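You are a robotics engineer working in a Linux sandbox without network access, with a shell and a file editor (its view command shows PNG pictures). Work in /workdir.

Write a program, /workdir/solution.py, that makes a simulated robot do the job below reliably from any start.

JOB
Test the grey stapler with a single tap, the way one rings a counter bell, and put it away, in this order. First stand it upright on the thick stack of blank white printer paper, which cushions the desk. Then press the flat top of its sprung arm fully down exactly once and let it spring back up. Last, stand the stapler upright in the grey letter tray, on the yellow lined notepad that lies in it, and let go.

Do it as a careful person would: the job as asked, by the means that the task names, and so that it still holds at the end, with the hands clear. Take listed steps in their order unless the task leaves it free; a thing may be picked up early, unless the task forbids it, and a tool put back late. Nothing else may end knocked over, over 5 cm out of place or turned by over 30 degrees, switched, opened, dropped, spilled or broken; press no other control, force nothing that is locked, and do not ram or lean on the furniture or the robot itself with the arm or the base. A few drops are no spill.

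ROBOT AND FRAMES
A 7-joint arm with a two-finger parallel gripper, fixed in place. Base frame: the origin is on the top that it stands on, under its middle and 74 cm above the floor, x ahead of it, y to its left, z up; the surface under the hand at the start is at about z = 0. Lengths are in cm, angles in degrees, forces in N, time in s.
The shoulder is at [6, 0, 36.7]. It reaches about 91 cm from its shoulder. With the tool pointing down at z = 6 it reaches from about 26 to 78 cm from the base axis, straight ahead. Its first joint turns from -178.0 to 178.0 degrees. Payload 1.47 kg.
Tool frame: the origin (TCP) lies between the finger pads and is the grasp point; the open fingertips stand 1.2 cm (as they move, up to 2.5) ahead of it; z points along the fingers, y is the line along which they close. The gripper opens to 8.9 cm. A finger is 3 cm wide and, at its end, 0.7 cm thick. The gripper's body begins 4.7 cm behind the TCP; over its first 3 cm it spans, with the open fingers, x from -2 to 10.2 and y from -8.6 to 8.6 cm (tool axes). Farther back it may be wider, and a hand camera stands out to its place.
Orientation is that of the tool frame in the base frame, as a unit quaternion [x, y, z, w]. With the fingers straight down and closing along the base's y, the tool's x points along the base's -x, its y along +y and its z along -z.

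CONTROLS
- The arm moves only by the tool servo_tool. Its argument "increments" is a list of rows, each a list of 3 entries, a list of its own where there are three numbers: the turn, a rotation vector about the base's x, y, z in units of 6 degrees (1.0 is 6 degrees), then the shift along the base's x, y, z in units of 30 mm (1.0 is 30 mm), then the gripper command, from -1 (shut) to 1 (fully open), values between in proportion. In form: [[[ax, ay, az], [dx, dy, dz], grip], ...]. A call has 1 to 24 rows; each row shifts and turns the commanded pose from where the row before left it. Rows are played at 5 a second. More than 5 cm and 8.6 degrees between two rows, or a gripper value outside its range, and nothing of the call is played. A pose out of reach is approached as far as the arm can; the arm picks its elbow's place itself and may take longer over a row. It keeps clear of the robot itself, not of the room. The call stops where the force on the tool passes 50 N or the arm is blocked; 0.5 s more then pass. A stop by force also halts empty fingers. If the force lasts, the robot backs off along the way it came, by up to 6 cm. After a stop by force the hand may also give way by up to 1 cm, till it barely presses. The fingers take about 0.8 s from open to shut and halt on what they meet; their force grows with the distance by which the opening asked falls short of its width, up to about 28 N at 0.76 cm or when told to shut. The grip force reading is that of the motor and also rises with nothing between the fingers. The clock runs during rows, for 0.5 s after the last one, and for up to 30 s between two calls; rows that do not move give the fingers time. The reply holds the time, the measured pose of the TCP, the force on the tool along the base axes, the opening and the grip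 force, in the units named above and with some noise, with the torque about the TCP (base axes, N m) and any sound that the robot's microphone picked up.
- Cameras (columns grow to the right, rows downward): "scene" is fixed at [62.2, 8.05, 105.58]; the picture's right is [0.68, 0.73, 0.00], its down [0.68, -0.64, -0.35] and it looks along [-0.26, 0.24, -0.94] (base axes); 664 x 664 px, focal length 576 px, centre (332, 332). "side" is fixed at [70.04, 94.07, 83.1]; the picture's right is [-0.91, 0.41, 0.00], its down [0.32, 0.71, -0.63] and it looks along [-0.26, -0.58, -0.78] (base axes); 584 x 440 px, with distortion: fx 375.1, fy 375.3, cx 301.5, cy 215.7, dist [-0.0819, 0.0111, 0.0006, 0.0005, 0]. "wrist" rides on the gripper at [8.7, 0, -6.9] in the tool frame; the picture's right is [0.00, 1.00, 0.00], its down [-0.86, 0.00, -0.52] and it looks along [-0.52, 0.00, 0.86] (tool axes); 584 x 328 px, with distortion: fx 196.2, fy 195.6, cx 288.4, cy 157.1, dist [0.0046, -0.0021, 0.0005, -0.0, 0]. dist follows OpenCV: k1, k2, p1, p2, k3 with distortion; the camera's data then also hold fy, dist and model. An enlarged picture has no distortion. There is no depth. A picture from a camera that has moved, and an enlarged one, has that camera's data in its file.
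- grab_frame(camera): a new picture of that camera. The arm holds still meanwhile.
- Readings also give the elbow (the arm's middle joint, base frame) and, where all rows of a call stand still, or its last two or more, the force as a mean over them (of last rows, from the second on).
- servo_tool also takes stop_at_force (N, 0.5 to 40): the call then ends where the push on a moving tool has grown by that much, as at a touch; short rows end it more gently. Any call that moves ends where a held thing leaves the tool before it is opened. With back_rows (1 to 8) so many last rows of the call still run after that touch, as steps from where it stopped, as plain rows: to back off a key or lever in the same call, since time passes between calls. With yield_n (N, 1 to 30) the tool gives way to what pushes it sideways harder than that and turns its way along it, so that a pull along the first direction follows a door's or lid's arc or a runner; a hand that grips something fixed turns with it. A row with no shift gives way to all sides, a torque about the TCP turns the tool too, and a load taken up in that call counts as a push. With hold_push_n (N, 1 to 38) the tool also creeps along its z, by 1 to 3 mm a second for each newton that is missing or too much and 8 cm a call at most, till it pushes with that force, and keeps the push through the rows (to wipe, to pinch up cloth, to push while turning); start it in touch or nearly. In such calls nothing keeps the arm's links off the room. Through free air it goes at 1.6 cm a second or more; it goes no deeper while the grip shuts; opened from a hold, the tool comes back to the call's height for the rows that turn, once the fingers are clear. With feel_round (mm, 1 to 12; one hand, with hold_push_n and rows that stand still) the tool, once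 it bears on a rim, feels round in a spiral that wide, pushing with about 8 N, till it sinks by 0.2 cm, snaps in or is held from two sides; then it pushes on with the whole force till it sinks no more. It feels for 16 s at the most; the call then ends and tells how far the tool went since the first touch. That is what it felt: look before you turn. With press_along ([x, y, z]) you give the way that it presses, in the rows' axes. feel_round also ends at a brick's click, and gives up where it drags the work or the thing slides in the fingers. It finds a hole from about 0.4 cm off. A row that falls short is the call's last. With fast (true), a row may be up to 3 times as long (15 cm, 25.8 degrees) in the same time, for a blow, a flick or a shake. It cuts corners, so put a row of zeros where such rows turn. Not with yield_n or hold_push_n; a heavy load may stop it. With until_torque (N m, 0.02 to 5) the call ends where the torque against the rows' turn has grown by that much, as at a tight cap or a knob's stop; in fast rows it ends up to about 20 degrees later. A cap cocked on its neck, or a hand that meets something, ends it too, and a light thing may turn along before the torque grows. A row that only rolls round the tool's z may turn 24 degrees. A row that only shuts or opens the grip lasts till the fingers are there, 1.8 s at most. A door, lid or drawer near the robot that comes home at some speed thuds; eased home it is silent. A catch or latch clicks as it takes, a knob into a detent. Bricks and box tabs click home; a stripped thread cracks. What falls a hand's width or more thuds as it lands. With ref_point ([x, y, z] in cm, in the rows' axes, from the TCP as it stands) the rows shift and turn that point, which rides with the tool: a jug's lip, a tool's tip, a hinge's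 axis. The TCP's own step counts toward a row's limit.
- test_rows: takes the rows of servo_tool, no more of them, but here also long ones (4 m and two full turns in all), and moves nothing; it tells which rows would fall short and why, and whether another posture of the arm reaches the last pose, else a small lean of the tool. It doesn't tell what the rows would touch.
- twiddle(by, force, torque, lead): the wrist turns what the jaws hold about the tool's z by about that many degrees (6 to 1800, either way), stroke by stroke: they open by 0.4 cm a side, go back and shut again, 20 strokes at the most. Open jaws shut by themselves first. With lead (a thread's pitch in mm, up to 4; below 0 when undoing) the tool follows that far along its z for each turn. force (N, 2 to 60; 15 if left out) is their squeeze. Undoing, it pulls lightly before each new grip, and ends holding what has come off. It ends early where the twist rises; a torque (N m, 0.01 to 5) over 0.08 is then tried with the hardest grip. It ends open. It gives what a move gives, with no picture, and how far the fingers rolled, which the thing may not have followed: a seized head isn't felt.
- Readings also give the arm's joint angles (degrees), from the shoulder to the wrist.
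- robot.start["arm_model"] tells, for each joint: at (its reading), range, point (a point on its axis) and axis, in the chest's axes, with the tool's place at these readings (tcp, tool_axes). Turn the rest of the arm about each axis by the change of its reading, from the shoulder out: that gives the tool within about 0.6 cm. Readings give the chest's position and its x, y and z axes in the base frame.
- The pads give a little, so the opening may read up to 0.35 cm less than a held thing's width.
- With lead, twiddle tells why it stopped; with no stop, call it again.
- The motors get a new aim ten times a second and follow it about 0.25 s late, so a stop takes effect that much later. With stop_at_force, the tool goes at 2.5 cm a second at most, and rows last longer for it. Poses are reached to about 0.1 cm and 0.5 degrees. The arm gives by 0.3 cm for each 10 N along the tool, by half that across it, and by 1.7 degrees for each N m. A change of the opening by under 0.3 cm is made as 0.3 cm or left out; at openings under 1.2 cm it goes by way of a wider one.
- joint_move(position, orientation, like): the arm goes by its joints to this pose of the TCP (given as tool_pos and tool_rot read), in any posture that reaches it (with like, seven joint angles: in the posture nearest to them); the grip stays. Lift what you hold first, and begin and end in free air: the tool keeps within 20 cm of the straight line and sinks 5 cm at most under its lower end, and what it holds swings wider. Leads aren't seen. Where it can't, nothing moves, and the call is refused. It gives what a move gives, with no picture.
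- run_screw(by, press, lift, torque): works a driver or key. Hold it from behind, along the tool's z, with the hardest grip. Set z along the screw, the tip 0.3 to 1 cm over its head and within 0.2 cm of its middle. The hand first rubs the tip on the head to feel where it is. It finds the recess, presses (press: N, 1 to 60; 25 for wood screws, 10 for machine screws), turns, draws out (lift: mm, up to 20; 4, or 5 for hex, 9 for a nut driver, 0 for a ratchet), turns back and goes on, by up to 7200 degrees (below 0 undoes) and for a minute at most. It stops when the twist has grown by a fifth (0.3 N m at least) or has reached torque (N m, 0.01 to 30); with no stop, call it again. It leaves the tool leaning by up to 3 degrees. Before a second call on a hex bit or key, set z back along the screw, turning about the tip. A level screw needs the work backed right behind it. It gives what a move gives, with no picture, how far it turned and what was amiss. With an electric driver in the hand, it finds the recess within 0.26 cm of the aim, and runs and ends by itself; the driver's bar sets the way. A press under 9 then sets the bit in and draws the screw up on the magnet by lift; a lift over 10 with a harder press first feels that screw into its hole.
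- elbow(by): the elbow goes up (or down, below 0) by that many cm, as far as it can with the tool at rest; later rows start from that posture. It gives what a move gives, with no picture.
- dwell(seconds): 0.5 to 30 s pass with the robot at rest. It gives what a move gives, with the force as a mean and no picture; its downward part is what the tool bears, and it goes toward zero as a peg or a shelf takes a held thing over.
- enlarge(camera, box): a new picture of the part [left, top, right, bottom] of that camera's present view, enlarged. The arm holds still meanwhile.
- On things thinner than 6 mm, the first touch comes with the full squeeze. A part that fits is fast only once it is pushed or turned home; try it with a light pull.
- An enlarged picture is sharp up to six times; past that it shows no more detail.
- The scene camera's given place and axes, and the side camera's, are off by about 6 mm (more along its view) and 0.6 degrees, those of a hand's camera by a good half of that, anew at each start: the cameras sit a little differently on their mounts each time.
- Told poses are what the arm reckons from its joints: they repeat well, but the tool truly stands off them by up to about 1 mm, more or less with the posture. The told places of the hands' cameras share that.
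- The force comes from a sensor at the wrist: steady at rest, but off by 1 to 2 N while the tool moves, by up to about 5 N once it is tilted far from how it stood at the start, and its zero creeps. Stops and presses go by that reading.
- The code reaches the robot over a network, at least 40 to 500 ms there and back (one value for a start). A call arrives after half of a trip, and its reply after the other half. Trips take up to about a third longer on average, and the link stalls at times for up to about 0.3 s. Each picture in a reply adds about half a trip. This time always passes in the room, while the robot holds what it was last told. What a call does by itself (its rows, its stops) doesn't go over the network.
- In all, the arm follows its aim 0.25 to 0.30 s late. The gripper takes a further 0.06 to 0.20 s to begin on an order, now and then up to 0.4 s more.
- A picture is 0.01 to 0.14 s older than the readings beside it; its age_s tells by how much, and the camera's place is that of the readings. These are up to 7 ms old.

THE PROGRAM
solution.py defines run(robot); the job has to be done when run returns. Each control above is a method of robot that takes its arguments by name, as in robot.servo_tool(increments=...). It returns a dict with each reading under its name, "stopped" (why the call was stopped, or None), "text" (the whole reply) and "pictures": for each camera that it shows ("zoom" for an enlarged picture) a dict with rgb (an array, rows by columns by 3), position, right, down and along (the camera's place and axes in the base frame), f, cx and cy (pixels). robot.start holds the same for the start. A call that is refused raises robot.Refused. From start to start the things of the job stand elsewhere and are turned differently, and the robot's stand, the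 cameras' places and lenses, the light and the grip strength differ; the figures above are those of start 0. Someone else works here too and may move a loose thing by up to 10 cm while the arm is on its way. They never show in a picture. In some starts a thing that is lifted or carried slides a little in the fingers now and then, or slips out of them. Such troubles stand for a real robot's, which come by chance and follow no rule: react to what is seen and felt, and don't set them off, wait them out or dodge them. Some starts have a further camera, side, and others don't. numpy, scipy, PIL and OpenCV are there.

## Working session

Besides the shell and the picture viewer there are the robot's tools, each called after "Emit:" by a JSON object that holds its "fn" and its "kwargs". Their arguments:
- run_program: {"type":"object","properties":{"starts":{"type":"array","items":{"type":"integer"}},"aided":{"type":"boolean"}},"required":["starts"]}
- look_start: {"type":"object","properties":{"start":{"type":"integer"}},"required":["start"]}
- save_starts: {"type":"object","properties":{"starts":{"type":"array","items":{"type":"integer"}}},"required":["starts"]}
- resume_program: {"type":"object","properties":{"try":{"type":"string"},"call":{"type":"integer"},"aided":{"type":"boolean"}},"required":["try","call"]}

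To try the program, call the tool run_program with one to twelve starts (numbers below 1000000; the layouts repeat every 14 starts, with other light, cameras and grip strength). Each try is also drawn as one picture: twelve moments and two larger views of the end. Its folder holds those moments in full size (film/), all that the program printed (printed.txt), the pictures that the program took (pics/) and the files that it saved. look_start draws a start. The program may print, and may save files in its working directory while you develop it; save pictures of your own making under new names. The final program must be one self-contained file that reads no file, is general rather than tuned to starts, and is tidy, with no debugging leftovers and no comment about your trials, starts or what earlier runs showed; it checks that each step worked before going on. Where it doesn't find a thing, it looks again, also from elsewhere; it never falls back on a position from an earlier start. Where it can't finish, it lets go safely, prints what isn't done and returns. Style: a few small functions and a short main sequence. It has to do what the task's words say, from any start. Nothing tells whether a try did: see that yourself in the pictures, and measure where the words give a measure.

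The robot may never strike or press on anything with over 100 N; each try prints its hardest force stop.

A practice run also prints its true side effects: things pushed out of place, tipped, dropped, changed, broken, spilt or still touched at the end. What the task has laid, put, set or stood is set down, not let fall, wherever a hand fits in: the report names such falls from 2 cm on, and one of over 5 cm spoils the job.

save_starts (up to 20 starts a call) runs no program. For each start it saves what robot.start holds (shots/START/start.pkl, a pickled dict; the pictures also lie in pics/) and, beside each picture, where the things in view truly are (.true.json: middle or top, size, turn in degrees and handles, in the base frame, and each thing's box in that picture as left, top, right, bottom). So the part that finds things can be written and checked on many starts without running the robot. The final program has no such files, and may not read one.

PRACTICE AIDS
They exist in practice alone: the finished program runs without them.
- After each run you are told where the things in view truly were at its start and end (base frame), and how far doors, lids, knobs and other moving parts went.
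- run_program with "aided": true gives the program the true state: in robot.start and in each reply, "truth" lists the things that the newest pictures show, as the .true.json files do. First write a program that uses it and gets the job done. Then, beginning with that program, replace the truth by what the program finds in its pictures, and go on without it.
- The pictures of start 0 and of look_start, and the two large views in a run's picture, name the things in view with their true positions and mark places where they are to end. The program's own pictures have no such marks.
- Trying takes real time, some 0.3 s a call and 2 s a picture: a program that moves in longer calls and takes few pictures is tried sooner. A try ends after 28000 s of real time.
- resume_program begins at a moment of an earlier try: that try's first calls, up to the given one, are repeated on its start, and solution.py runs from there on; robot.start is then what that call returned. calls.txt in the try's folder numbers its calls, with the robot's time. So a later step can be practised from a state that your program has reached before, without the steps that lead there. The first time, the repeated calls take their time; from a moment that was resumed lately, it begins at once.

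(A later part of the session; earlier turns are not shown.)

Emit:
{"fn": "run_program", "kwargs": {"starts": [40,41,42,43,44,45,47,48,49,53,54,55], "aided": true}}

```text
start 40: the program ran to its end; ended at 95 s after 69 calls; force stops 0; side effects: none; picture: runs/020_start40/film.png
truly, at the start (base frame, cm): stapler middle [32.2, 40.2, 1.6], turned 11.0 degrees; printer paper stack middle [50.9, 34.0, 0.6], turned -45.0 degrees; stapler arm middle [32.3, 40.3, 4.1], turned to -0.0 degrees (shut 0.0, open 9.0); letter tray top [67.2, 53.0, 0.4], turned -135.0 degrees; booklet middle [47.8, 6.3, 0.7], its own corners [[38.5, -2.3, 0.3], [39.3, -2.5, 0.5], [44.0, 17.9, 0.1], [43.3, 18.1, 0.0]], 52% lying open; note sheet middle [47.4, 4.7, 0.9], its own corners [[38.6, -1.7, 0.3], [51.5, -5.4, 1.2], [56.3, 11.1, 1.2], [43.3, 14.8, 0.1]], 100% lying open; letter z key middle [56.3, 10.5, 0.7], slid to -0.0 (shut 0.0, open 0.1); control key middle [57.4, 14.8, 0.6], slid to -0.0 (shut 0.0, open 0.1); letter d key middle [55.9, 7.1, 0.8], slid to -0.0 (shut 0.0, open 0.1); letter s key middle [57.1, 8.5, 0.8], slid to -0.0 (shut 0.0, open 0.1); left shift key middle [58.3, 12.9, 0.7], slid to -0.0 (shut 0.0, open 0.1); right arrow key middle [41.3, -4.5, 0.6], slid to -0.0 (shut 0.0, open 0.1); up arrow key middle [44.1, -4.1, 0.7], slid to -0.0 (shut 0.0, open 0.1); letter a key middle [58.4, 10.0, 0.8], slid to -0.0 (shut 0.0, open 0.1); letter t key middle [55.3, 3.3, 0.9], slid to -0.0 (shut 0.0, open 0.1); keyboard middle [52.7, 2.3, 0.5], turned -130.0 degrees
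truly, at the end (base frame, cm): stapler middle [65.7, 54.1, 2.8], turned 48.0 degrees; printer paper stack middle [50.9, 34.0, 0.6], turned -45.0 degrees; stapler arm middle [65.8, 54.2, 5.3], turned to -0.0 degrees (shut 0.0, open 9.0); letter tray top [67.2, 53.1, 0.4], turned -135.0 degrees; letter tray middle [67.2, 53.1, 3.3], turned -135.0 degrees; notepad middle [66.5, 53.8, 0.8], turned -132.0 degrees; calculator middle [93.0, 54.8, 1.0], turned -127.0 degrees; control key middle [57.4, 14.8, 0.6], slid to -0.0 (shut 0.0, open 0.1); left shift key middle [58.3, 12.9, 0.7], slid to -0.0 (shut 0.0, open 0.1); sticky notes middle [95.5, 41.0, 0.5], turned -140.0 degrees; caps lock key middle [60.0, 12.0, 0.8], slid to -0.0 (shut 0.0, open 0.1); tab key middle [61.6, 11.0, 0.9], slid to -0.0 (shut 0.0, open 0.1); grave key middle [63.4, 10.1, 1.0], slid to -0.0 (shut 0.0, open 0.1); letter a key middle [58.4, 10.0, 0.8], slid to -0.0 (shut 0.0, open 0.1); letter q key middle [60.1, 9.2, 0.9], slid to -0.0 (shut 0.0, open 0.1); laptop control key middle [85.5, 15.6, 4.9], slid to -0.0 (shut 0.0, open 0.1)
truly, parts that move: stapler arm turns from 0 (shut) to 9 (open) degrees: -0 at the start, -0 to -0 on the way, -0 at the end; letter z key slides from 0 (shut) to 1 (open) mm: -0 at the start, -0 to -0 on the way, -0 at the end; control key slides from 0 (shut) to 1 (open) mm: -0 at the start, -0 to -0 on the way, -0 at the end; letter d key slides from 0 (shut) to 1 (open) mm: -0 at the start, -0 to -0 on the way, -0 at the end; letter s key slides from 0 (shut) to 1 (open) mm: -0 at the start, -0 to -0 on the way, -0 at the end; left shift key slides from 0 (shut) to 1 (open) mm: -0 at the start, -0 to -0 on the way, -0 at the end; right arrow key slides from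 0 (shut) to 1 (open) mm: -0 at the start, -0 to -0 on the way, -0 at the end; up arrow key slides from 0 (shut) to 1 (open) mm: -0 at the start, -0 to -0 on the way, -0 at the end

start 41: the program ran to its end; ended at 131 s after 77 calls; force stops 0; side effects: none; picture: runs/020_start41/film.png
truly, at the start (base frame, cm): stapler middle [36.1, 52.9, 1.6], turned 23.0 degrees; printer paper stack middle [41.0, 37.3, 0.6], turned 138.0 degrees; stapler arm middle [36.2, 53.0, 4.1], turned to -0.0 degrees (shut 0.0, open 9.0); letter tray top [63.6, 56.6, 0.4], turned -135.0 degrees; letter u key middle [49.3, 3.9, 0.9], slid to -0.0 (shut 0.0, open 0.1); note sheet middle [43.9, 8.3, 0.9], its own corners [[35.1, 1.8, 0.3], [48.0, -1.8, 1.2], [52.7, 14.7, 1.2], [39.8, 18.4, 0.1]], 100% lying open; number eight key middle [50.1, 2.0, 1.0], slid to -0.0 (shut 0.0, open 0.1); letter y key middle [50.5, 5.4, 0.9], slid to -0.0 (shut 0.0, open 0.1); number nine key middle [48.9, 0.5, 1.0], slid to -0.0 (shut 0.0, open 0.1); number seven key middle [51.4, 3.4, 1.0], slid to -0.0 (shut 0.0, open 0.1); letter g key middle [50.0, 7.7, 0.8], slid to -0.0 (shut 0.0, open 0.1); f-eight key middle [50.7, 0.3, 1.1], slid to -0.0 (shut 0.0, open 0.1); f-seven key middle [51.9, 1.7, 1.1], slid to -0.0 (shut 0.0, open 0.1); letter t key middle [51.7, 6.8, 0.9], slid to -0.0 (shut 0.0, open 0.1); f-nine key middle [49.5, -1.2, 1.1], slid to -0.0 (shut 0.0, open 0.1); number six key middle [52.6, 4.9, 1.0], slid to -0.0 (shut 0.0, open 0.1)
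truly, at the end (base frame, cm): stapler middle [61.9, 57.3, 2.8], turned 48.0 degrees; printer paper stack middle [41.0, 37.4, 0.6], turned 138.0 degrees; stapler arm middle [62.0, 57.4, 5.3], turned to -0.0 degrees (shut 0.0, open 9.0); letter tray top [63.6, 56.6, 0.4], turned -135.0 degrees; letter tray middle [63.6, 56.6, 3.3], turned -135.0 degrees; notepad middle [62.9, 57.3, 0.8], turned -132.0 degrees; control key middle [53.9, 18.3, 0.6], slid to -0.0 (shut 0.0, open 0.1); calculator middle [89.4, 58.4, 1.0], turned -127.0 degrees; function key middle [52.5, 16.7, 0.6], slid to -0.0 (shut 0.0, open 0.1); left shift key middle [54.7, 16.4, 0.7], slid to -0.0 (shut 0.0, open 0.1); caps lock key middle [56.5, 15.5, 0.8], slid to -0.0 (shut 0.0, open 0.1); sticky notes middle [91.9, 44.6, 0.5], turned -140.0 degrees; tab key middle [58.1, 14.5, 0.9], slid to -0.0 (shut 0.0, open 0.1); letter z key middle [52.8, 14.0, 0.7], slid to -0.0 (shut 0.0, open 0.1); grave key middle [59.9, 13.7, 1.0], slid to -0.0 (shut 0.0, open 0.1); letter a key middle [54.8, 13.5, 0.8], slid to -0.0 (shut 0.0, open 0.1)
truly, parts that move: stapler arm turns from 0 (shut) to 9 (open) degrees: -0 at the start, -0 to 0.3 on the way, -0 at the end; letter u key slides from 0 (shut) to 1 (open) mm: -0 at the start, -0 to -0 on the way, -0 at the end; number eight key slides from 0 (shut) to 1 (open) mm: -0 at the start, -0 to -0 on the way, -0 at the end; letter y key slides from 0 (shut) to 1 (open) mm: -0 at the start, -0 to -0 on the way, -0 at the end; number nine key slides from 0 (shut) to 1 (open) mm: -0 at the start, -0 to -0 on the way, -0 at the end; number seven key slides from 0 (shut) to 1 (open) mm: -0 at the start, -0 to -0 on the way, -0 at the end; letter g key slides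 from 0 (shut) to 1 (open) mm: -0 at the start, -0 to -0 on the way, -0 at the end; f-eight key slides from 0 (shut) to 1 (open) mm: -0 at the start, -0 to -0 on the way, -0 at the end

start 42: the program ran to its end; ended at 113 s after 72 calls; force stops 0; side effects: none; picture: runs/020_start42/film.png
truly, at the start (base frame, cm): stapler middle [33.6, 22.4, 1.6], turned 55.0 degrees; printer paper stack middle [46.8, 39.2, 0.6], turned -120.0 degrees; stapler arm middle [33.7, 22.5, 4.1], turned to -0.0 degrees (shut 0.0, open 9.0); letter tray top [67.2, 53.0, 0.4], turned -135.0 degrees; number eight key middle [53.7, -1.6, 1.0], slid to -0.0 (shut 0.0, open 0.1); f-eight key middle [54.2, -3.3, 1.1], slid to -0.0 (shut 0.0, open 0.1); f-nine key middle [53.0, -4.7, 1.1], slid to -0.0 (shut 0.0, open 0.1); number seven key middle [54.9, -0.1, 1.0], slid to -0.0 (shut 0.0, open 0.1); f-seven key middle [55.5, -1.8, 1.1], slid to -0.0 (shut 0.0, open 0.1); f-ten key middle [51.8, -6.2, 1.1], slid to -0.0 (shut 0.0, open 0.1); minus key middle [50.0, -5.9, 1.0], slid to -0.0 (shut 0.0, open 0.1); letter y key middle [54.0, 1.9, 0.9], slid to -0.0 (shut 0.0, open 0.1); left bracket key middle [48.0, -5.4, 0.9], slid to -0.0 (shut 0.0, open 0.1); f-six key middle [56.7, -0.3, 1.1], slid to -0.0 (shut 0.0, open 0.1); number six key middle [56.1, 1.4, 1.0], slid to -0.0 (shut 0.0, open 0.1); f-eleven key middle [50.6, -7.6, 1.1], slid to -0.0 (shut 0.0, open 0.1)
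truly, at the end (base frame, cm): stapler middle [65.6, 54.0, 2.8], turned 49.0 degrees; printer paper stack middle [46.8, 39.2, 0.6], turned -120.0 degrees; stapler arm middle [65.7, 54.1, 5.3], turned to -0.0 degrees (shut 0.0, open 9.0); letter tray top [67.2, 53.1, 0.4], turned -135.0 degrees; letter tray middle [67.2, 53.1, 3.3], turned -135.0 degrees; notepad middle [66.5, 53.8, 0.8], turned -132.0 degrees; calculator middle [93.0, 54.8, 1.0], turned -127.0 degrees; control key middle [57.4, 14.8, 0.6], slid to -0.0 (shut 0.0, open 0.1); left shift key middle [58.3, 12.9, 0.7], slid to -0.0 (shut 0.0, open 0.1); sticky notes middle [95.5, 41.0, 0.5], turned -140.0 degrees; caps lock key middle [60.0, 12.0, 0.8], slid to -0.0 (shut 0.0, open 0.1); tab key middle [61.6, 11.0, 0.9], slid to -0.0 (shut 0.0, open 0.1); grave key middle [63.4, 10.1, 1.0], slid to -0.0 (shut 0.0, open 0.1); letter a key middle [58.4, 10.0, 0.8], slid to -0.0 (shut 0.0, open 0.1); letter q key middle [60.1, 9.2, 0.9], slid to -0.0 (shut 0.0, open 0.1); number one key middle [62.2, 8.7, 1.0], slid to -0.0 (shut 0.0, open 0.1)
truly, parts that move: stapler arm turns from 0 (shut) to 9 (open) degrees: -0 at the start, -0 to -0 on the way, -0 at the end; number eight key slides from 0 (shut) to 1 (open) mm: -0 at the start, -0 to -0 on the way, -0 at the end; f-eight key slides from 0 (shut) to 1 (open) mm: -0 at the start, -0 to -0 on the way, -0 at the end; f-nine key slides from 0 (shut) to 1 (open) mm: -0 at the start, -0 to -0 on the way, -0 at the end; number seven key slides from 0 (shut) to 1 (open) mm: -0 at the start, -0 to -0 on the way, -0 at the end; f-seven key slides from 0 (shut) to 1 (open) mm: -0 at the start, -0 to -0 on the way, -0 at the end; f-ten key slides from 0 (shut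) to 1 (open) mm: -0 at the start, -0 to -0 on the way, -0 at the end; minus key slides from 0 (shut) to 1 (open) mm: -0 at the start, -0 to -0 on the way, -0 at the end

start 43: the program ran to its end; ended at 121 s after 69 calls; force stops 0; side effects: none; picture: runs/020_start43/film.png
truly, at the start (base frame, cm): stapler middle [24.5, 29.6, 1.6], turned -54.0 degrees; printer paper stack middle [43.8, 33.9, 0.6], turned -45.0 degrees; stapler arm middle [24.6, 29.5, 4.1], turned to -0.0 degrees (shut 0.0, open 9.0); letter tray top [60.1, 53.0, 0.4], turned -135.0 degrees; booklet middle [40.7, 6.3, 0.7], its own corners [[31.4, -2.3, 0.3], [32.2, -2.5, 0.5], [36.9, 17.9, 0.1], [36.2, 18.1, 0.0]], 52% lying open; note sheet middle [40.4, 4.7, 0.9], its own corners [[31.5, -1.7, 0.3], [44.5, -5.4, 1.2], [49.2, 11.1, 1.2], [36.3, 14.8, 0.1]], 100% lying open; control key middle [50.3, 14.8, 0.6], slid to -0.0 (shut 0.0, open 0.1); letter z key middle [49.2, 10.5, 0.7], slid to -0.0 (shut 0.0, open 0.1); left shift key middle [51.2, 12.9, 0.7], slid to -0.0 (shut 0.0, open 0.1); letter d key middle [48.9, 7.1, 0.8], slid to -0.0 (shut 0.0, open 0.1); letter f key middle [47.6, 5.6, 0.8], slid to -0.0 (shut 0.0, open 0.1); letter s key middle [50.1, 8.5, 0.8], slid to -0.0 (shut 0.0, open 0.1); letter a key middle [51.3, 10.0, 0.8], slid to -0.0 (shut 0.0, open 0.1); caps lock key middle [53.0, 12.0, 0.8], slid to -0.0 (shut 0.0, open 0.1); letter e key middle [50.6, 6.2, 0.9], slid to -0.0 (shut 0.0, open 0.1); letter r key middle [49.4, 4.8, 0.9], slid to -0.0 (shut 0.0, open 0.1)
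truly, at the end (base frame, cm): stapler middle [59.0, 54.6, 2.8], turned -132.0 degrees; printer paper stack middle [43.8, 34.0, 0.6], turned -45.0 degrees; stapler arm middle [58.9, 54.5, 5.3], turned to -0.0 degrees (shut 0.0, open 9.0); letter tray top [60.1, 53.0, 0.4], turned -135.0 degrees; letter tray middle [60.1, 53.0, 3.3], turned -135.0 degrees; notepad middle [59.4, 53.8, 0.8], turned -132.0 degrees; calculator middle [85.9, 54.8, 1.0], turned -127.0 degrees; control key middle [50.3, 14.8, 0.6], slid to -0.0 (shut 0.0, open 0.1); sticky notes middle [88.4, 41.0, 0.5], turned -140.0 degrees; left shift key middle [51.2, 12.9, 0.7], slid to -0.0 (shut 0.0, open 0.1); caps lock key middle [53.0, 12.0, 0.8], slid to -0.0 (shut 0.0, open 0.1); tab key middle [54.6, 11.0, 0.9], slid to -0.0 (shut 0.0, open 0.1); letter z key middle [49.2, 10.5, 0.7], slid to -0.0 (shut 0.0, open 0.1); grave key middle [56.3, 10.1, 1.0], slid to -0.0 (shut 0.0, open 0.1); letter a key middle [51.3, 10.0, 0.8], slid to -0.0 (shut 0.0, open 0.1); laptop control key middle [78.5, 15.6, 4.9], slid to -0.0 (shut 0.0, open 0.1)
truly, parts that move: stapler arm turns from 0 (shut) to 9 (open) degrees: -0 at the start, -0 to 0.1 on the way, -0 at the end; control key slides from 0 (shut) to 1 (open) mm: -0 at the start, -0 to -0 on the way, -0 at the end; letter z key slides from 0 (shut) to 1 (open) mm: -0 at the start, -0 to -0 on the way, -0 at the end; left shift key slides from 0 (shut) to 1 (open) mm: -0 at the start, -0 to -0 on the way, -0 at the end; letter d key slides from 0 (shut) to 1 (open) mm: -0 at the start, -0 to -0 on the way, -0 at the end; letter f key slides from 0 (shut) to 1 (open) mm: -0 at the start, -0 to -0 on the way, -0 at the end; letter s key slides from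 0 (shut) to 1 (open) mm: -0 at the start, -0 to -0 on the way, -0 at the end; letter a key slides from 0 (shut) to 1 (open) mm: -0 at the start, -0 to -0 on the way, -0 at the end

start 44: the program ran to its end; ended at 130 s after 75 calls; force stops 0; side effects: none; picture: runs/020_start44/film.png
truly, at the start (base frame, cm): stapler middle [43.5, 43.0, 1.6], turned -27.0 degrees; printer paper stack middle [36.9, 22.1, 0.6], turned -35.0 degrees; stapler arm middle [43.7, 42.9, 4.1], turned to -0.0 degrees (shut 0.0, open 9.0); letter tray top [63.6, 49.5, 0.4], turned -135.0 degrees; booklet middle [44.2, 2.8, 0.7], its own corners [[35.0, -5.8, 0.3], [35.7, -6.1, 0.5], [40.5, 14.4, 0.0], [39.8, 14.6, 0.0]], 52% lying open; note sheet middle [43.9, 1.2, 0.9], its own corners [[35.1, -5.2, 0.3], [48.0, -8.9, 1.2], [52.7, 7.6, 1.2], [39.8, 11.3, 0.1]], 100% lying open; letter z key middle [52.8, 6.9, 0.7], slid to -0.0 (shut 0.0, open 0.1); letter d key middle [52.4, 3.5, 0.8], slid to -0.0 (shut 0.0, open 0.1); letter f key middle [51.2, 2.1, 0.8], slid to -0.0 (shut 0.0, open 0.1); letter s key middle [53.6, 5.0, 0.8], slid to -0.0 (shut 0.0, open 0.1); control key middle [53.9, 11.3, 0.6], slid to -0.0 (shut 0.0, open 0.1); letter a key middle [54.8, 6.5, 0.8], slid to -0.0 (shut 0.0, open 0.1); left shift key middle [54.7, 9.3, 0.7], slid to -0.0 (shut 0.0, open 0.1); letter r key middle [52.9, 1.2, 0.9], slid to -0.0 (shut 0.0, open 0.1); letter e key middle [54.2, 2.7, 0.9], slid to -0.0 (shut 0.0, open 0.1); letter t key middle [51.7, -0.2, 0.9], slid to -0.0 (shut 0.0, open 0.1)
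truly, at the end (base frame, cm): stapler middle [62.4, 50.6, 2.8], turned 48.0 degrees; printer paper stack middle [36.9, 22.1, 0.6], turned -35.0 degrees; stapler arm middle [62.5, 50.7, 5.3], turned to -0.0 degrees (shut 0.0, open 9.0); letter tray top [63.6, 49.5, 0.4], turned -135.0 degrees; letter tray middle [63.6, 49.5, 3.3], turned -135.0 degrees; notepad middle [62.9, 50.2, 0.8], turned -132.0 degrees; calculator middle [89.4, 51.3, 1.0], turned -127.0 degrees; control key middle [53.9, 11.3, 0.6], slid to -0.0 (shut 0.0, open 0.1); sticky notes middle [91.9, 37.5, 0.5], turned -140.0 degrees; left shift key middle [54.7, 9.3, 0.7], slid to -0.0 (shut 0.0, open 0.1); caps lock key middle [56.5, 8.5, 0.8], slid to -0.0 (shut 0.0, open 0.1); tab key middle [58.1, 7.4, 0.9], slid to -0.0 (shut 0.0, open 0.1); letter z key middle [52.8, 6.9, 0.7], slid to -0.0 (shut 0.0, open 0.1); grave key middle [59.9, 6.6, 1.0], slid to -0.0 (shut 0.0, open 0.1); letter a key middle [54.8, 6.5, 0.8], slid to -0.0 (shut 0.0, open 0.1); laptop control key middle [82.0, 12.1, 4.9], slid to -0.0 (shut 0.0, open 0.1)
truly, parts that move: stapler arm turns from 0 (shut) to 9 (open) degrees: -0 at the start, -0 to 0.1 on the way, -0 at the end; letter z key slides from 0 (shut) to 1 (open) mm: -0 at the start, -0 to -0 on the way, -0 at the end; letter d key slides from 0 (shut) to 1 (open) mm: -0 at the start, -0 to -0 on the way, -0 at the end; letter f key slides from 0 (shut) to 1 (open) mm: -0 at the start, -0 to -0 on the way, -0 at the end; letter s key slides from 0 (shut) to 1 (open) mm: -0 at the start, -0 to -0 on the way, -0 at the end; control key slides from 0 (shut) to 1 (open) mm: -0 at the start, -0 to -0 on the way, -0 at the end; letter a key slides from 0 (shut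) to 1 (open) mm: -0 at the start, -0 to -0 on the way, -0 at the end; left shift key slides from 0 (shut) to 1 (open) mm: -0 at the start, -0 to -0 on the way, -0 at the end

start 45: the program ran to its end; ended at 123 s after 69 calls; force stops 0; side effects: none; picture: runs/020_start45/film.png
truly, at the start (base frame, cm): stapler middle [29.3, 32.0, 1.6], turned 62.0 degrees; printer paper stack middle [50.1, 37.8, 0.6], turned -130.0 degrees; stapler arm middle [29.4, 32.2, 4.1], turned to -0.0 degrees (shut 0.0, open 9.0); letter tray top [67.2, 53.0, 0.4], turned -135.0 degrees; control key middle [57.4, 14.8, 0.6], slid to -0.0 (shut 0.0, open 0.1); function key middle [56.1, 13.2, 0.6], slid to -0.0 (shut 0.0, open 0.1); left shift key middle [58.3, 12.9, 0.7], slid to -0.0 (shut 0.0, open 0.1); letter z key middle [56.3, 10.5, 0.7], slid to -0.0 (shut 0.0, open 0.1); caps lock key middle [60.0, 12.0, 0.8], slid to -0.0 (shut 0.0, open 0.1); letter a key middle [58.4, 10.0, 0.8], slid to -0.0 (shut 0.0, open 0.1); booklet middle [47.8, 6.3, 0.7], its own corners [[38.5, -2.3, 0.3], [39.3, -2.5, 0.5], [44.0, 17.9, 0.1], [43.3, 18.1, 0.0]], 52% lying open; letter s key middle [57.1, 8.5, 0.8], slid to -0.0 (shut 0.0, open 0.1); letter d key middle [55.9, 7.1, 0.8], slid to -0.0 (shut 0.0, open 0.1); tab key middle [61.6, 11.0, 0.9], slid to -0.0 (shut 0.0, open 0.1); note sheet middle [47.4, 4.7, 0.9], its own corners [[38.6, -1.7, 0.3], [51.5, -5.4, 1.2], [56.3, 11.1, 1.2], [43.3, 14.8, 0.1]], 100% lying open; letter q key middle [60.1, 9.2, 0.9], slid to -0.0 (shut 0.0, open 0.1)
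truly, at the end (base frame, cm): stapler middle [65.6, 53.7, 2.8], turned 48.0 degrees; printer paper stack middle [50.1, 37.9, 0.6], turned -130.0 degrees; stapler arm middle [65.7, 53.8, 5.3], turned to -0.0 degrees (shut 0.0, open 9.0); letter tray top [67.2, 53.1, 0.4], turned -135.0 degrees; letter tray middle [67.2, 53.1, 3.3], turned -135.0 degrees; notepad middle [66.5, 53.8, 0.8], turned -132.0 degrees; control key middle [57.4, 14.8, 0.6], slid to -0.0 (shut 0.0, open 0.1); calculator middle [93.0, 54.8, 1.0], turned -127.0 degrees; function key middle [56.1, 13.2, 0.6], slid to -0.0 (shut 0.0, open 0.1); left shift key middle [58.3, 12.9, 0.7], slid to -0.0 (shut 0.0, open 0.1); caps lock key middle [60.0, 12.0, 0.8], slid to -0.0 (shut 0.0, open 0.1); sticky notes middle [95.5, 41.0, 0.5], turned -140.0 degrees; tab key middle [61.6, 11.0, 0.9], slid to -0.0 (shut 0.0, open 0.1); letter z key middle [56.3, 10.5, 0.7], slid to -0.0 (shut 0.0, open 0.1); grave key middle [63.4, 10.1, 1.0], slid to -0.0 (shut 0.0, open 0.1); letter a key middle [58.4, 10.0, 0.8], slid to -0.0 (shut 0.0, open 0.1)
truly, parts that move: stapler arm turns from 0 (shut) to 9 (open) degrees: -0 at the start, -0 to -0 on the way, -0 at the end; control key slides from 0 (shut) to 1 (open) mm: -0 at the start, -0 to -0 on the way, -0 at the end; function key slides from 0 (shut) to 1 (open) mm: -0 at the start, -0 to -0 on the way, -0 at the end; left shift key slides from 0 (shut) to 1 (open) mm: -0 at the start, -0 to -0 on the way, -0 at the end; letter z key slides from 0 (shut) to 1 (open) mm: -0 at the start, -0 to -0 on the way, -0 at the end; caps lock key slides from 0 (shut) to 1 (open) mm: -0 at the start, -0 to -0 on the way, -0 at the end; letter a key slides from 0 (shut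) to 1 (open) mm: -0 at the start, -0 to -0 on the way, -0 at the end; letter s key slides from 0 (shut) to 1 (open) mm: -0 at the start, -0 to -0 on the way, -0 at the end

start 47: the program ran to its end; ended at 96 s after 70 calls; force stops 0; side effects: none; picture: runs/020_start47/film.png
truly, at the start (base frame, cm): stapler middle [31.4, 27.2, 1.6], turned -66.0 degrees; printer paper stack middle [48.6, 34.0, 0.6], turned 131.0 degrees; stapler arm middle [31.4, 27.0, 4.1], turned to -0.0 degrees (shut 0.0, open 9.0); letter tray top [67.2, 53.0, 0.4], turned -135.0 degrees
truly, at the end (base frame, cm): stapler middle [65.8, 54.0, 2.8], turned -132.0 degrees; printer paper stack middle [48.6, 33.9, 0.6], turned 131.0 degrees; stapler arm middle [65.7, 53.9, 5.3], turned to -0.0 degrees (shut 0.0, open 9.0); letter tray top [67.2, 53.0, 0.4], turned -135.0 degrees; letter tray middle [67.2, 53.0, 3.3], turned -135.0 degrees; notepad middle [66.5, 53.8, 0.8], turned -132.0 degrees; control key middle [57.4, 14.8, 0.6], slid to -0.0 (shut 0.0, open 0.1); calculator middle [93.0, 54.8, 1.0], turned -127.0 degrees; function key middle [56.1, 13.2, 0.6], slid to -0.0 (shut 0.0, open 0.1); left shift key middle [58.3, 12.9, 0.7], slid to -0.0 (shut 0.0, open 0.1); caps lock key middle [60.0, 12.0, 0.8], slid to -0.0 (shut 0.0, open 0.1); sticky notes middle [95.5, 41.0, 0.5], turned -140.0 degrees; tab key middle [61.6, 11.0, 0.9], slid to -0.0 (shut 0.0, open 0.1); letter z key middle [56.3, 10.5, 0.7], slid to -0.0 (shut 0.0, open 0.1); grave key middle [63.4, 10.1, 1.0], slid to -0.0 (shut 0.0, open 0.1); letter a key middle [58.4, 10.0, 0.8], slid to -0.0 (shut 0.0, open 0.1)
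truly, parts that move: stapler arm turns from 0 (shut) to 9 (open) degrees: -0 at the start, -0 to -0 on the way, -0 at the end; control key slides from 0 (shut) to 1 (open) mm: -0 at the start, -0 to -0 on the way, -0 at the end; function key slides from 0 (shut) to 1 (open) mm: -0 at the start, -0 to -0 on the way, -0 at the end; left shift key slides from 0 (shut) to 1 (open) mm: -0 at the start, -0 to -0 on the way, -0 at the end; caps lock key slides from 0 (shut) to 1 (open) mm: -0 at the start, -0 to -0 on the way, -0 at the end; tab key slides from 0 (shut) to 1 (open) mm: -0 at the start, -0 to -0 on the way, -0 at the end; letter z key slides from 0 (shut) to 1 (open) mm: -0 at the start, -0 to -0 on the way, -0 at the end; grave key slides from 0 (shut) to 1 (open) mm: -0 at the start, -0 to -0 on the way, -0 at the end

start 48: the program ran to its end; ended at 122 s after 81 calls; force stops 0; side effects: none; picture: runs/020_start48/film.png
truly, at the start (base frame, cm): stapler middle [25.2, 36.1, 1.6], turned -136.0 degrees; printer paper stack middle [38.9, 27.9, 0.6], turned -48.0 degrees; stapler arm middle [25.1, 36.0, 4.1], turned to -0.0 degrees (shut 0.0, open 9.0); letter tray top [63.6, 49.5, 0.4], turned -135.0 degrees; booklet middle [44.2, 2.8, 0.7], its own corners [[35.0, -5.8, 0.3], [35.7, -6.1, 0.5], [40.5, 14.4, 0.1], [39.8, 14.6, 0.0]], 52% lying open; function key middle [52.5, 9.6, 0.6], slid to -0.0 (shut 0.0, open 0.1); control key middle [53.9, 11.3, 0.6], slid to -0.0 (shut 0.0, open 0.1); note sheet middle [43.9, 1.2, 0.9], its own corners [[35.1, -5.2, 0.3], [48.0, -8.9, 1.2], [52.7, 7.6, 1.2], [39.8, 11.3, 0.1]], 100% lying open
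truly, at the end (base frame, cm): stapler middle [62.5, 50.9, 2.8], turned -132.0 degrees; printer paper stack middle [38.9, 27.9, 0.6], turned -48.0 degrees; stapler arm middle [62.4, 50.8, 5.3], turned to -0.0 degrees (shut 0.0, open 9.0); letter tray top [63.6, 49.5, 0.4], turned -135.0 degrees; letter tray middle [63.6, 49.5, 3.3], turned -135.0 degrees; notepad middle [62.9, 50.2, 0.8], turned -132.0 degrees; calculator middle [89.4, 51.3, 1.0], turned -127.0 degrees; control key middle [53.9, 11.3, 0.6], slid to -0.0 (shut 0.0, open 0.1); sticky notes middle [91.9, 37.5, 0.5], turned -140.0 degrees; function key middle [52.5, 9.6, 0.6], slid to -0.0 (shut 0.0, open 0.1); left shift key middle [54.7, 9.3, 0.7], slid to -0.0 (shut 0.0, open 0.1); caps lock key middle [56.5, 8.5, 0.8], slid to -0.0 (shut 0.0, open 0.1); tab key middle [58.1, 7.4, 0.9], slid to -0.0 (shut 0.0, open 0.1); letter z key middle [52.8, 6.9, 0.7], slid to -0.0 (shut 0.0, open 0.1); grave key middle [59.9, 6.6, 1.0], slid to -0.0 (shut 0.0, open 0.1); letter a key middle [54.8, 6.5, 0.8], slid to -0.0 (shut 0.0, open 0.1)
truly, parts that move: stapler arm turns from 0 (shut) to 9 (open) degrees: -0 at the start, -0 to -0 on the way, -0 at the end; function key slides from 0 (shut) to 1 (open) mm: -0 at the start, -0 to -0 on the way, -0 at the end; control key slides from 0 (shut) to 1 (open) mm: -0 at the start, -0 to -0 on the way, -0 at the end; left shift key slides from 0 (shut) to 1 (open) mm: -0 at the start, -0 to -0 on the way, -0 at the end; caps lock key slides from 0 (shut) to 1 (open) mm: -0 at the start, -0 to -0 on the way, -0 at the end; tab key slides from 0 (shut) to 1 (open) mm: -0 at the start, -0 to -0 on the way, -0 at the end; grave key slides from 0 (shut) to 1 (open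) mm: -0 at the start, -0 to -0 on the way, -0 at the end; letter z key slides from 0 (shut) to 1 (open) mm: -0 at the start, -0 to -0 on the way, -0 at the end

start 49: the program ran to its end; ended at 187 s after 132 calls; force stops 0; side effects: stapler tipped; picture: runs/020_start49/film.png
truly, at the start (base frame, cm): stapler middle [51.5, 8.8, 1.6], turned -147.0 degrees; printer paper stack middle [53.7, -6.9, 0.6], turned 87.0 degrees; stapler arm middle [51.4, 8.7, 4.1], turned to -0.0 degrees (shut 0.0, open 9.0); letter tray top [90.0, -5.0, 0.4], turned 180.0 degrees; note sheet middle [41.9, -25.2, 0.9], its own corners [[31.1, -23.5, 0.3], [37.6, -35.3, 1.2], [52.7, -26.9, 1.2], [46.1, -15.2, 0.1]], 100% lying open; booklet middle [43.2, -24.3, 0.7], its own corners [[30.6, -23.9, 0.3], [31.0, -24.6, 0.5], [48.8, -13.5, 0.0], [48.4, -12.8, 0.0]], 52% lying open; letter f key middle [47.6, -29.7, 0.8], slid to -0.0 (shut 0.0, open 0.1); letter d key middle [49.5, -29.6, 0.8], slid to -0.0 (shut 0.0, open 0.1); letter z key middle [52.2, -27.4, 0.7], slid to -0.0 (shut 0.0, open 0.1); function key middle [53.9, -25.4, 0.6], slid to -0.0 (shut 0.0, open 0.1); letter y key middle [44.5, -31.9, 0.9], slid to -0.0 (shut 0.0, open 0.1); letter t key middle [46.4, -31.8, 0.9], slid to -0.0 (shut 0.0, open 0.1); letter s key middle [51.4, -29.4, 0.8], slid to -0.0 (shut 0.0, open 0.1); letter r key middle [48.3, -31.6, 0.9], slid to -0.0 (shut 0.0, open 0.1); keyboard middle [43.9, -30.7, 0.5], turned -175.0 degrees; letter e key middle [50.2, -31.4, 0.9], slid to -0.0 (shut 0.0, open 0.1)
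truly, at the end (base frame, cm): stapler middle [87.3, -3.2, 5.2], turned 3.0 degrees; printer paper stack middle [53.6, -6.9, 0.6], turned 86.0 degrees; stapler arm middle [87.1, -3.5, 2.7], turned to -0.0 degrees (shut 0.0, open 9.0); letter tray top [90.0, -5.0, 0.4], turned 180.0 degrees; notepad middle [90.0, -4.0, 0.8], turned -177.0 degrees; letter tray middle [90.0, -5.0, 3.3], turned 180.0 degrees; control key middle [56.1, -25.2, 0.6], slid to -0.0 (shut 0.0, open 0.1)
truly, parts that move: stapler arm turns from 0 (shut) to 9 (open) degrees: -0 at the start, -0 to 0.4 on the way, -0 at the end; letter f key slides from 0 (shut) to 1 (open) mm: -0 at the start, -0 to -0 on the way, -0 at the end; letter d key slides from 0 (shut) to 1 (open) mm: -0 at the start, -0 to -0 on the way, -0 at the end; letter z key slides from 0 (shut) to 1 (open) mm: -0 at the start, -0 to -0 on the way, -0 at the end; function key slides from 0 (shut) to 1 (open) mm: -0 at the start, -0 to -0 on the way, -0 at the end; letter y key slides from 0 (shut) to 1 (open) mm: -0 at the start, -0 to -0 on the way, -0 at the end; letter t key slides from 0 (shut) to 1 (open) mm: -0 at the start, -0 to -0 on the way, -0 at the end; letter s key slides from 0 (shut) to 1 (open) mm: -0 at the start, -0 to -0 on the way, -0 at the end
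Stopped: the stapler lies on its side. Not done: standing it on the notepad.

start 53: the program ran to its end; ended at 123 s after 95 calls; force stops 0; side effects: none; picture: runs/020_start53/film.png
truly, at the start (base frame, cm): stapler middle [29.8, 40.9, 1.6], turned 43.0 degrees; printer paper stack middle [37.0, 28.4, 0.6], turned 135.0 degrees; stapler arm middle [29.9, 41.0, 4.1], turned to -0.0 degrees (shut 0.0, open 9.0); letter tray top [60.1, 53.0, 0.4], turned -135.0 degrees; letter f key middle [47.6, 5.6, 0.8], slid to -0.0 (shut 0.0, open 0.1); letter t key middle [48.2, 3.3, 0.9], slid to -0.0 (shut 0.0, open 0.1); letter r key middle [49.4, 4.8, 0.9], slid to -0.0 (shut 0.0, open 0.1); letter d key middle [48.9, 7.1, 0.8], slid to -0.0 (shut 0.0, open 0.1); letter y key middle [47.0, 1.9, 0.9], slid to -0.0 (shut 0.0, open 0.1); number five key middle [50.3, 2.8, 1.0], slid to -0.0 (shut 0.0, open 0.1); letter e key middle [50.6, 6.2, 0.9], slid to -0.0 (shut 0.0, open 0.1); number six key middle [49.0, 1.4, 1.0], slid to -0.0 (shut 0.0, open 0.1); number four key middle [51.5, 4.3, 1.0], slid to -0.0 (shut 0.0, open 0.1); letter s key middle [50.1, 8.5, 0.8], slid to -0.0 (shut 0.0, open 0.1); number seven key middle [47.8, -0.1, 1.0], slid to -0.0 (shut 0.0, open 0.1); note sheet middle [40.4, 4.7, 0.9], its own corners [[31.5, -1.7, 0.3], [44.5, -5.4, 1.2], [49.2, 11.1, 1.2], [36.3, 14.8, 0.1]], 100% lying open
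truly, at the end (base frame, cm): stapler middle [58.8, 54.2, 2.8], turned 48.0 degrees; printer paper stack middle [37.0, 28.4, 0.6], turned 135.0 degrees; stapler arm middle [58.9, 54.3, 5.3], turned to -0.0 degrees (shut 0.0, open 9.0); letter tray top [60.1, 53.1, 0.4], turned -135.0 degrees; letter tray middle [60.1, 53.1, 3.3], turned -135.0 degrees; notepad middle [59.4, 53.8, 0.8], turned -132.0 degrees; calculator middle [85.9, 54.8, 1.0], turned -127.0 degrees; control key middle [50.3, 14.8, 0.6], slid to -0.0 (shut 0.0, open 0.1); sticky notes middle [88.4, 41.0, 0.5], turned -140.0 degrees; function key middle [49.0, 13.2, 0.6], slid to -0.0 (shut 0.0, open 0.1); left shift key middle [51.2, 12.9, 0.7], slid to -0.0 (shut 0.0, open 0.1); caps lock key middle [53.0, 12.0, 0.8], slid to -0.0 (shut 0.0, open 0.1); tab key middle [54.6, 11.0, 0.9], slid to -0.0 (shut 0.0, open 0.1); grave key middle [56.3, 10.1, 1.0], slid to -0.0 (shut 0.0, open 0.1); letter z key middle [49.2, 10.5, 0.7], slid to -0.0 (shut 0.0, open 0.1); letter a key middle [51.3, 10.0, 0.8], slid to -0.0 (shut 0.0, open 0.1)
truly, parts that move: stapler arm turns from 0 (shut) to 9 (open) degrees: -0 at the start, -0 to -0 on the way, -0 at the end; letter f key slides from 0 (shut) to 1 (open) mm: -0 at the start, -0 to -0 on the way, -0 at the end; letter t key slides from 0 (shut) to 1 (open) mm: -0 at the start, -0 to -0 on the way, -0 at the end; letter r key slides from 0 (shut) to 1 (open) mm: -0 at the start, -0 to -0 on the way, -0 at the end; letter d key slides from 0 (shut) to 1 (open) mm: -0 at the start, -0 to -0 on the way, -0 at the end; letter y key slides from 0 (shut) to 1 (open) mm: -0 at the start, -0 to -0 on the way, -0 at the end; number five key slides from 0 (shut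) to 1 (open) mm: -0 at the start, -0 to -0 on the way, -0 at the end; letter e key slides from 0 (shut) to 1 (open) mm: -0 at the start, -0 to -0 on the way, -0 at the end

start 54: the program ran to its end; ended at 95 s after 69 calls; force stops 0; side effects: none; picture: runs/020_start54/film.png
truly, at the start (base frame, cm): stapler middle [32.2, 40.2, 1.6], turned 11.0 degrees; printer paper stack middle [50.9, 34.0, 0.6], turned -45.0 degrees; stapler arm middle [32.3, 40.3, 4.1], turned to -0.0 degrees (shut 0.0, open 9.0); letter tray top [67.2, 53.0, 0.4], turned -135.0 degrees; control key middle [57.4, 14.8, 0.6], slid to -0.0 (shut 0.0, open 0.1); left shift key middle [58.3, 12.9, 0.7], slid to -0.0 (shut 0.0, open 0.1); letter z key middle [56.3, 10.5, 0.7], slid to -0.0 (shut 0.0, open 0.1); booklet middle [47.8, 6.3, 0.7], its own corners [[38.5, -2.3, 0.3], [39.3, -2.5, 0.5], [44.0, 17.9, 0.1], [43.3, 18.1, 0.0]], 52% lying open
truly, at the end (base frame, cm): stapler middle [65.4, 53.6, 2.8], turned 48.0 degrees; printer paper stack middle [50.9, 34.0, 0.6], turned -45.0 degrees; stapler arm middle [65.5, 53.7, 5.3], turned to -0.0 degrees (shut 0.0, open 9.0); letter tray top [67.2, 53.1, 0.4], turned -135.0 degrees; letter tray middle [67.2, 53.1, 3.3], turned -135.0 degrees; notepad middle [66.5, 53.8, 0.8], turned -132.0 degrees; control key middle [57.4, 14.8, 0.6], slid to -0.0 (shut 0.0, open 0.1); calculator middle [93.0, 54.8, 1.0], turned -127.0 degrees; left shift key middle [58.3, 12.9, 0.7], slid to -0.0 (shut 0.0, open 0.1); caps lock key middle [60.0, 12.0, 0.8], slid to -0.0 (shut 0.0, open 0.1); sticky notes middle [95.5, 41.0, 0.5], turned -140.0 degrees; tab key middle [61.6, 11.0, 0.9], slid to -0.0 (shut 0.0,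 open 0.1); letter z key middle [56.3, 10.5, 0.7], slid to -0.0 (shut 0.0, open 0.1); grave key middle [63.4, 10.1, 1.0], slid to -0.0 (shut 0.0, open 0.1); letter a key middle [58.4, 10.0, 0.8], slid to -0.0 (shut 0.0, open 0.1); letter q key middle [60.1, 9.2, 0.9], slid to -0.0 (shut 0.0, open 0.1)
truly, parts that move: stapler arm turns from 0 (shut) to 9 (open) degrees: -0 at the start, -0 to 0.1 on the way, -0 at the end; control key slides from 0 (shut) to 1 (open) mm: -0 at the start, -0 to -0 on the way, -0 at the end; left shift key slides from 0 (shut) to 1 (open) mm: -0 at the start, -0 to -0 on the way, -0 at the end; letter z key slides from 0 (shut) to 1 (open) mm: -0 at the start, -0 to -0 on the way, -0 at the end; caps lock key slides from 0 (shut) to 1 (open) mm: -0 at the start, -0 to -0 on the way, -0 at the end; tab key slides from 0 (shut) to 1 (open) mm: -0 at the start, -0 to -0 on the way, -0 at the end; letter a key slides from 0 (shut) to 1 (open) mm: -0 at the start, -0 to -0 on the way, -0 at the end; grave key slides from 0 (shut) to 1 (open) mm: -0 at the start, -0 to -0 on the way, -0 at the end

start 55: the program ran to its end; ended at 158 s after 98 calls; force stops 0; side effects: none; picture: runs/020_start55/film.png
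truly, at the start (base frame, cm): stapler middle [36.1, 52.9, 1.6], turned 23.0 degrees; printer paper stack middle [41.0, 37.3, 0.6], turned 138.0 degrees; stapler arm middle [36.2, 53.0, 4.1], turned to -0.0 degrees (shut 0.0, open 9.0); letter tray top [63.6, 56.6, 0.4], turned -135.0 degrees; control key middle [53.9, 18.3, 0.6], slid to -0.0 (shut 0.0, open 0.1); function key middle [52.5, 16.7, 0.6], slid to -0.0 (shut 0.0, open 0.1); left shift key middle [54.7, 16.4, 0.7], slid to -0.0 (shut 0.0, open 0.1); letter z key middle [52.8, 14.0, 0.7], slid to -0.0 (shut 0.0, open 0.1); caps lock key middle [56.5, 15.5, 0.8], slid to -0.0 (shut 0.0, open 0.1); letter a key middle [54.8, 13.5, 0.8], slid to -0.0 (shut 0.0, open 0.1); letter s key middle [53.6, 12.1, 0.8], slid to -0.0 (shut 0.0, open 0.1); tab key middle [58.1, 14.5, 0.9], slid to -0.0 (shut 0.0, open 0.1); letter d key middle [52.4, 10.6, 0.8], slid to -0.0 (shut 0.0, open 0.1); letter q key middle [56.6, 12.7, 0.9], slid to -0.0 (shut 0.0, open 0.1); letter w key middle [55.4, 11.2, 0.9], slid to -0.0 (shut 0.0, open 0.1); letter f key middle [51.2, 9.2, 0.8], slid to -0.0 (shut 0.0, open 0.1)
truly, at the end (base frame, cm): stapler middle [61.7, 57.2, 2.8], turned 48.0 degrees; printer paper stack middle [41.3, 37.3, 0.6], turned 138.0 degrees; stapler arm middle [61.8, 57.3, 5.3], turned to -0.0 degrees (shut 0.0, open 9.0); letter tray top [63.6, 56.6, 0.4], turned -135.0 degrees; letter tray middle [63.6, 56.6, 3.3], turned -135.0 degrees; notepad middle [62.9, 57.3, 0.8], turned -132.0 degrees; control key middle [53.9, 18.3, 0.6], slid to -0.0 (shut 0.0, open 0.1); calculator middle [89.4, 58.4, 1.0], turned -127.0 degrees; function key middle [52.5, 16.7, 0.6], slid to -0.0 (shut 0.0, open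 0.1); left shift key middle [54.7, 16.4, 0.7], slid to -0.0 (shut 0.0, open 0.1); sticky notes middle [91.9, 44.6, 0.5], turned -140.0 degrees; caps lock key middle [56.5, 15.5, 0.8], slid to -0.0 (shut 0.0, open 0.1); tab key middle [58.1, 14.5, 0.9], slid to -0.0 (shut 0.0, open 0.1); letter z key middle [52.8, 14.0, 0.7], slid to -0.0 (shut 0.0, open 0.1); grave key middle [59.9, 13.7, 1.0], slid to -0.0 (shut 0.0, open 0.1); letter a key middle [54.8, 13.5, 0.8], slid to -0.0 (shut 0.0, open 0.1)
truly, parts that move: stapler arm turns from 0 (shut) to 9 (open) degrees: -0 at the start, -0 to 4.8 on the way, -0 at the end; control key slides from 0 (shut) to 1 (open) mm: -0 at the start, -0 to -0 on the way, -0 at the end; function key slides from 0 (shut) to 1 (open) mm: -0 at the start, -0 to -0 on the way, -0 at the end; left shift key slides from 0 (shut) to 1 (open) mm: -0 at the start, -0 to -0 on the way, -0 at the end; letter z key slides from 0 (shut) to 1 (open) mm: -0 at the start, -0 to -0 on the way, -0 at the end; caps lock key slides from 0 (shut) to 1 (open) mm: -0 at the start, -0 to -0 on the way, -0 at the end; letter a key slides from 0 (shut) to 1 (open) mm: -0 at the start, -0 to -0 on the way, -0 at the end; letter s key slides from 0 (shut) to 1 (open) mm: -0 at the start, -0 to -0 on the way, -0 at the end
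```

```bash
cd /workdir/dev && python3 sm.py 020 | cut -c1-170
```

```text
== 020_start40 111 
  |j3|max 12 j6 -15 j7 68
  still 0.74 0.64 0.59 0.46 0.68 0.60 | sheet 0.67 0.59 | tap ['2.28 thud']
== 020_start41 121 
  |j3|max 22 j6 -21 j7 48
  still 0.74 0.63 0.58 0.43 0.65 0.58 | sheet 0.70 0.57 | tap ['2.28 thud']
   36 deliver>lower>move 61.1 [41.2,37.4,5.5] h46 l1 r0 g 3.53 S[41.2,37.5,2.9] y46 t1 arm 0.3 stopped in row 24: the force on the tool changed by as muc
== 020_start42 114 
  |j3|max 24 j6 9 j7 103
  still 0.70 0.62 0.57 0.46 0.63 0.53 | sheet 0.76 0.59 | tap ['2.33 thud']
== 020_start43 111 
  |j3|max 32 j6 1 j7 62
  still 0.71 0.58 0.75 0.59 0.73 0.64 | sheet 0.69 0.63 | tap ['2.45 thud']
== 020_start44 119 
  |j3|max 37 j6 -14 j7 85
  still 0.73 0.60 0.60 0.46 0.68 0.59 | sheet 0.66 0.60 | tap ['2.27 thud']
   69 deliver>lower>move 120.4 [62.1,50.2,5.6] h48 l15 r-0 g 3.53 S[62.4,50.7,2.9] y48 t1 arm 0.1 stopped in row 22: the force on the tool changed by as 
== 020_start45 111 
  |j3|max 23 j6 14 j7 100
  still 0.71 0.60 0.61 0.49 0.66 0.54 | sheet 0.79 0.58 | tap ['2.3 thud']
== 020_start47 112 
  |j3|max 16 j6 -17 j7 68
  still 0.67 0.63 0.72 0.58 0.68 0.60 | sheet 0.51 0.66 | tap ['2.53 thud']
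   63 deliver>lower>move 86.9 [64.9,53.1,6.1] h48 l27 r-0 g 3.51 S[65.7,53.9,3.2] y-132 t3 arm -0.0 stopped in row 19: the force on the tool changed by a
   64 deliver>lower>move 87.9 [64.9,53.1,6.1] h48 l27 r-0 g 3.51 S[65.7,53.9,3.2] y-132 t3 arm -0.0 stopped 
== 020_start48 130 
  |j3|max 40 j6 -9 j7 44
  still 0.74 0.42 0.72 0.60 0.74 0.59 0.71 0.59 | sheet 0.53 0.58 | tap ['2.53 thud']
  still-err 2.0 -2
== 020_start49 206 Stopped: the stapler lies on its side. Not done: standing it on the notepad.
  |j3|max 40 j6 -43 j7 81
  still 0.18 0.70 0.59 0.71 0.57 0.66 0.61 0.67 0.59 0.70 0.52 | sheet 0.52 0.58 | tap ['2.36 thud']
  still-err 3.4 9
  hold 65 (-1.3, 4.1, -35, '0.27') (-3.0, 7.2, -36, '0.67') (-2.9, 7.2, -36, '0.00')
   66 deliver>let_go>lower>move 87.5 [52.3,-6.7,8.8] h-1 l36 r0 g 3.51 S[54.2,-6.7,2.8] y179 t0 arm -0.0 stopped 
   67 deliver>let_go>grip 88.8 [52.3,-6.7,8.8] h-1 l36 r0 g 6.01 S[54.2,-6.7,2.8] y179 t0 arm -0.0  
   68 deliver>let_go>rise>move 90.3 [52.2,-6.7,18.0] h-1 l36 r0 g 6.01 S[54.2,-6.7,2.8] y179 t0 arm -0.0  
  hold 87 (-1.2, 4.1, -35, '0.29') (-3.4, 6.4, -30, '0.63') (-3.7, 6.8, -35, '0.00')
  hold 89 (-3.5, 6.4, -29, '0.69') (-3.6, 6.5, -31, '0.70') (-3.7, 6.7, -35, '0.00')
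   90 deliver>carry>move 119.3 [79.7,-4.0,17.6] h2 l32 r-0 g 0.0 S[73.1,-4.5,7.5] y-179 t70 arm -0.0 stopped in row 8: the held thing left the tool; the 
   91 deliver>let_go>grip 120.9 [79.7,-4.0,17.6] h3 l32 r-0 g 6.01 S[59.3,-4.2,5.3] y-5 t167 arm -0.0  
  still-err 1.7 -4
  still-err 0.9 -3
  hold 113 (-0.2, 5.3, 36, '0.62') (-0.1, 4.9, 46, '0.73') (1.2, 3.3, 11, '0.00')
  hold 115 (-0.1, 4.9, 45, '0.73') (-0.1, 4.9, 46, '0.74') (1.2, 3.3, 11, '0.00')
  hold 117 (-0.1, 4.8, 46, '0.69') (-0.1, 4.8, 46, '0.71') (1.2, 3.3, 11, '0.00')
  hold 119 (-0.1, 4.8, 46, '0.71') (-0.1, 4.9, 46, '0.74') (1.3, 3.2, 11, '0.00')
  hold 121 (-0.1, 4.8, 46, '0.69') (0.1, 5.7, 49, '0.69') (1.1, 3.3, 11, '0.00')
   123 deliver>lower>move 174.1 [84.9,-3.6,5.6] h3 l45 r0 g 3.72 S[87.2,-3.5,5.4] y4 t178 arm -0.0 stopped in row 19: the force on the tool changed by as
   124 deliver>lower>move 175.3 [84.9,-3.6,5.6] h3 l45 r0 g 3.72 S[87.2,-3.5,5.4] y4 t178 arm -0.0 stopped 
== 020_start53 148 
  |j3|max 36 j6 -11 j7 45
  still 0.76 0.62 0.58 0.44 0.69 0.59 0.68 0.59 | sheet 0.53 0.61 | tap ['2.3 thud']
  hold 62 (-0.8, 4.2, 12, '0.29') (-1.8, 7.6, 13, '0.71') (-1.8, 7.6, 13, '0.00')
   63 deliver>let_go>lower>move 77.2 [36.7,28.1,9.0] h46 l13 r-0 g 3.57 S[36.6,28.1,2.8] y45 t0 arm -0.0 stopped 
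   64 deliver>let_go>grip 78.4 [36.7,28.2,9.0] h46 l13 r-0 g 5.95 S[36.6,28.1,2.8] y45 t0 arm -0.0  
   65 deliver>let_go>rise>move 79.6 [36.7,28.2,18.0] h45 l13 r-0 g 5.98 S[36.6,28.1,2.8] y45 t0 arm -0.0  
   88 deliver>lower>move 114.9 [58.6,54.0,6.2] h48 l14 r0 g 3.54 S[58.8,54.2,3.1] y48 t3 arm -0.0 stopped in row 19: the force on the tool changed by as 
   89 deliver>lower>move 116.0 [58.7,54.0,6.1] h48 l14 r0 g 3.54 S[58.8,54.3,3.1] y48 t3 arm -0.0 stopped 
== 020_start54 111 
  |j3|max 12 j6 -14 j7 70
  still 0.70 0.60 0.56 0.49 0.64 0.56 | sheet 0.66 0.56 | tap ['2.32 thud']
   32 deliver>lower>move 39.5 [51.0,34.0,5.4] h42 l0 r-0 g 3.51 S[50.9,33.9,2.8] y42 t0 arm 0.1 stopped in row 21: the force on the tool changed by as mu
   63 deliver>lower>move 86.8 [64.9,53.0,5.6] h48 l27 r0 g 3.51 S[65.4,53.6,2.8] y48 t0 arm 0.1 stopped in row 23: the force on the tool changed by as mu
== 020_start55 154 
  |j3|max 22 j6 -22 j7 54
  still 0.11 0.75 0.64 0.73 0.64 0.60 0.45 0.69 0.61 | sheet 0.53 0.68 | tap ['2.27 thud']
  still-err 5.7 2
   36 deliver>carry>move 52.6 [40.4,38.6,9.6] h44 l0 r-0 g 0.0 S[39.7,38.4,3.4] y45 t25 arm 4.8 stopped in row 7: the held thing left the tool; the comma
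   37 deliver>let_go>grip 55.8 [40.6,38.6,10.0] h44 l0 r-0 g 5.96 S[39.1,39.0,2.8] y45 t0 arm -0.0  
   38 deliver>let_go>rise>move 57.3 [40.2,38.5,17.2] h44 l0 r-0 g 5.96 S[39.1,39.0,2.8] y45 t0 arm -0.0  
  still-err 0.7 0
   92 deliver>lower>move 148.0 [61.0,56.3,5.7] h48 l29 r0 g 3.53 S[61.8,57.2,3.0] y48 t2 arm 0.2 stopped in row 23: the force on the tool changed by as m
```

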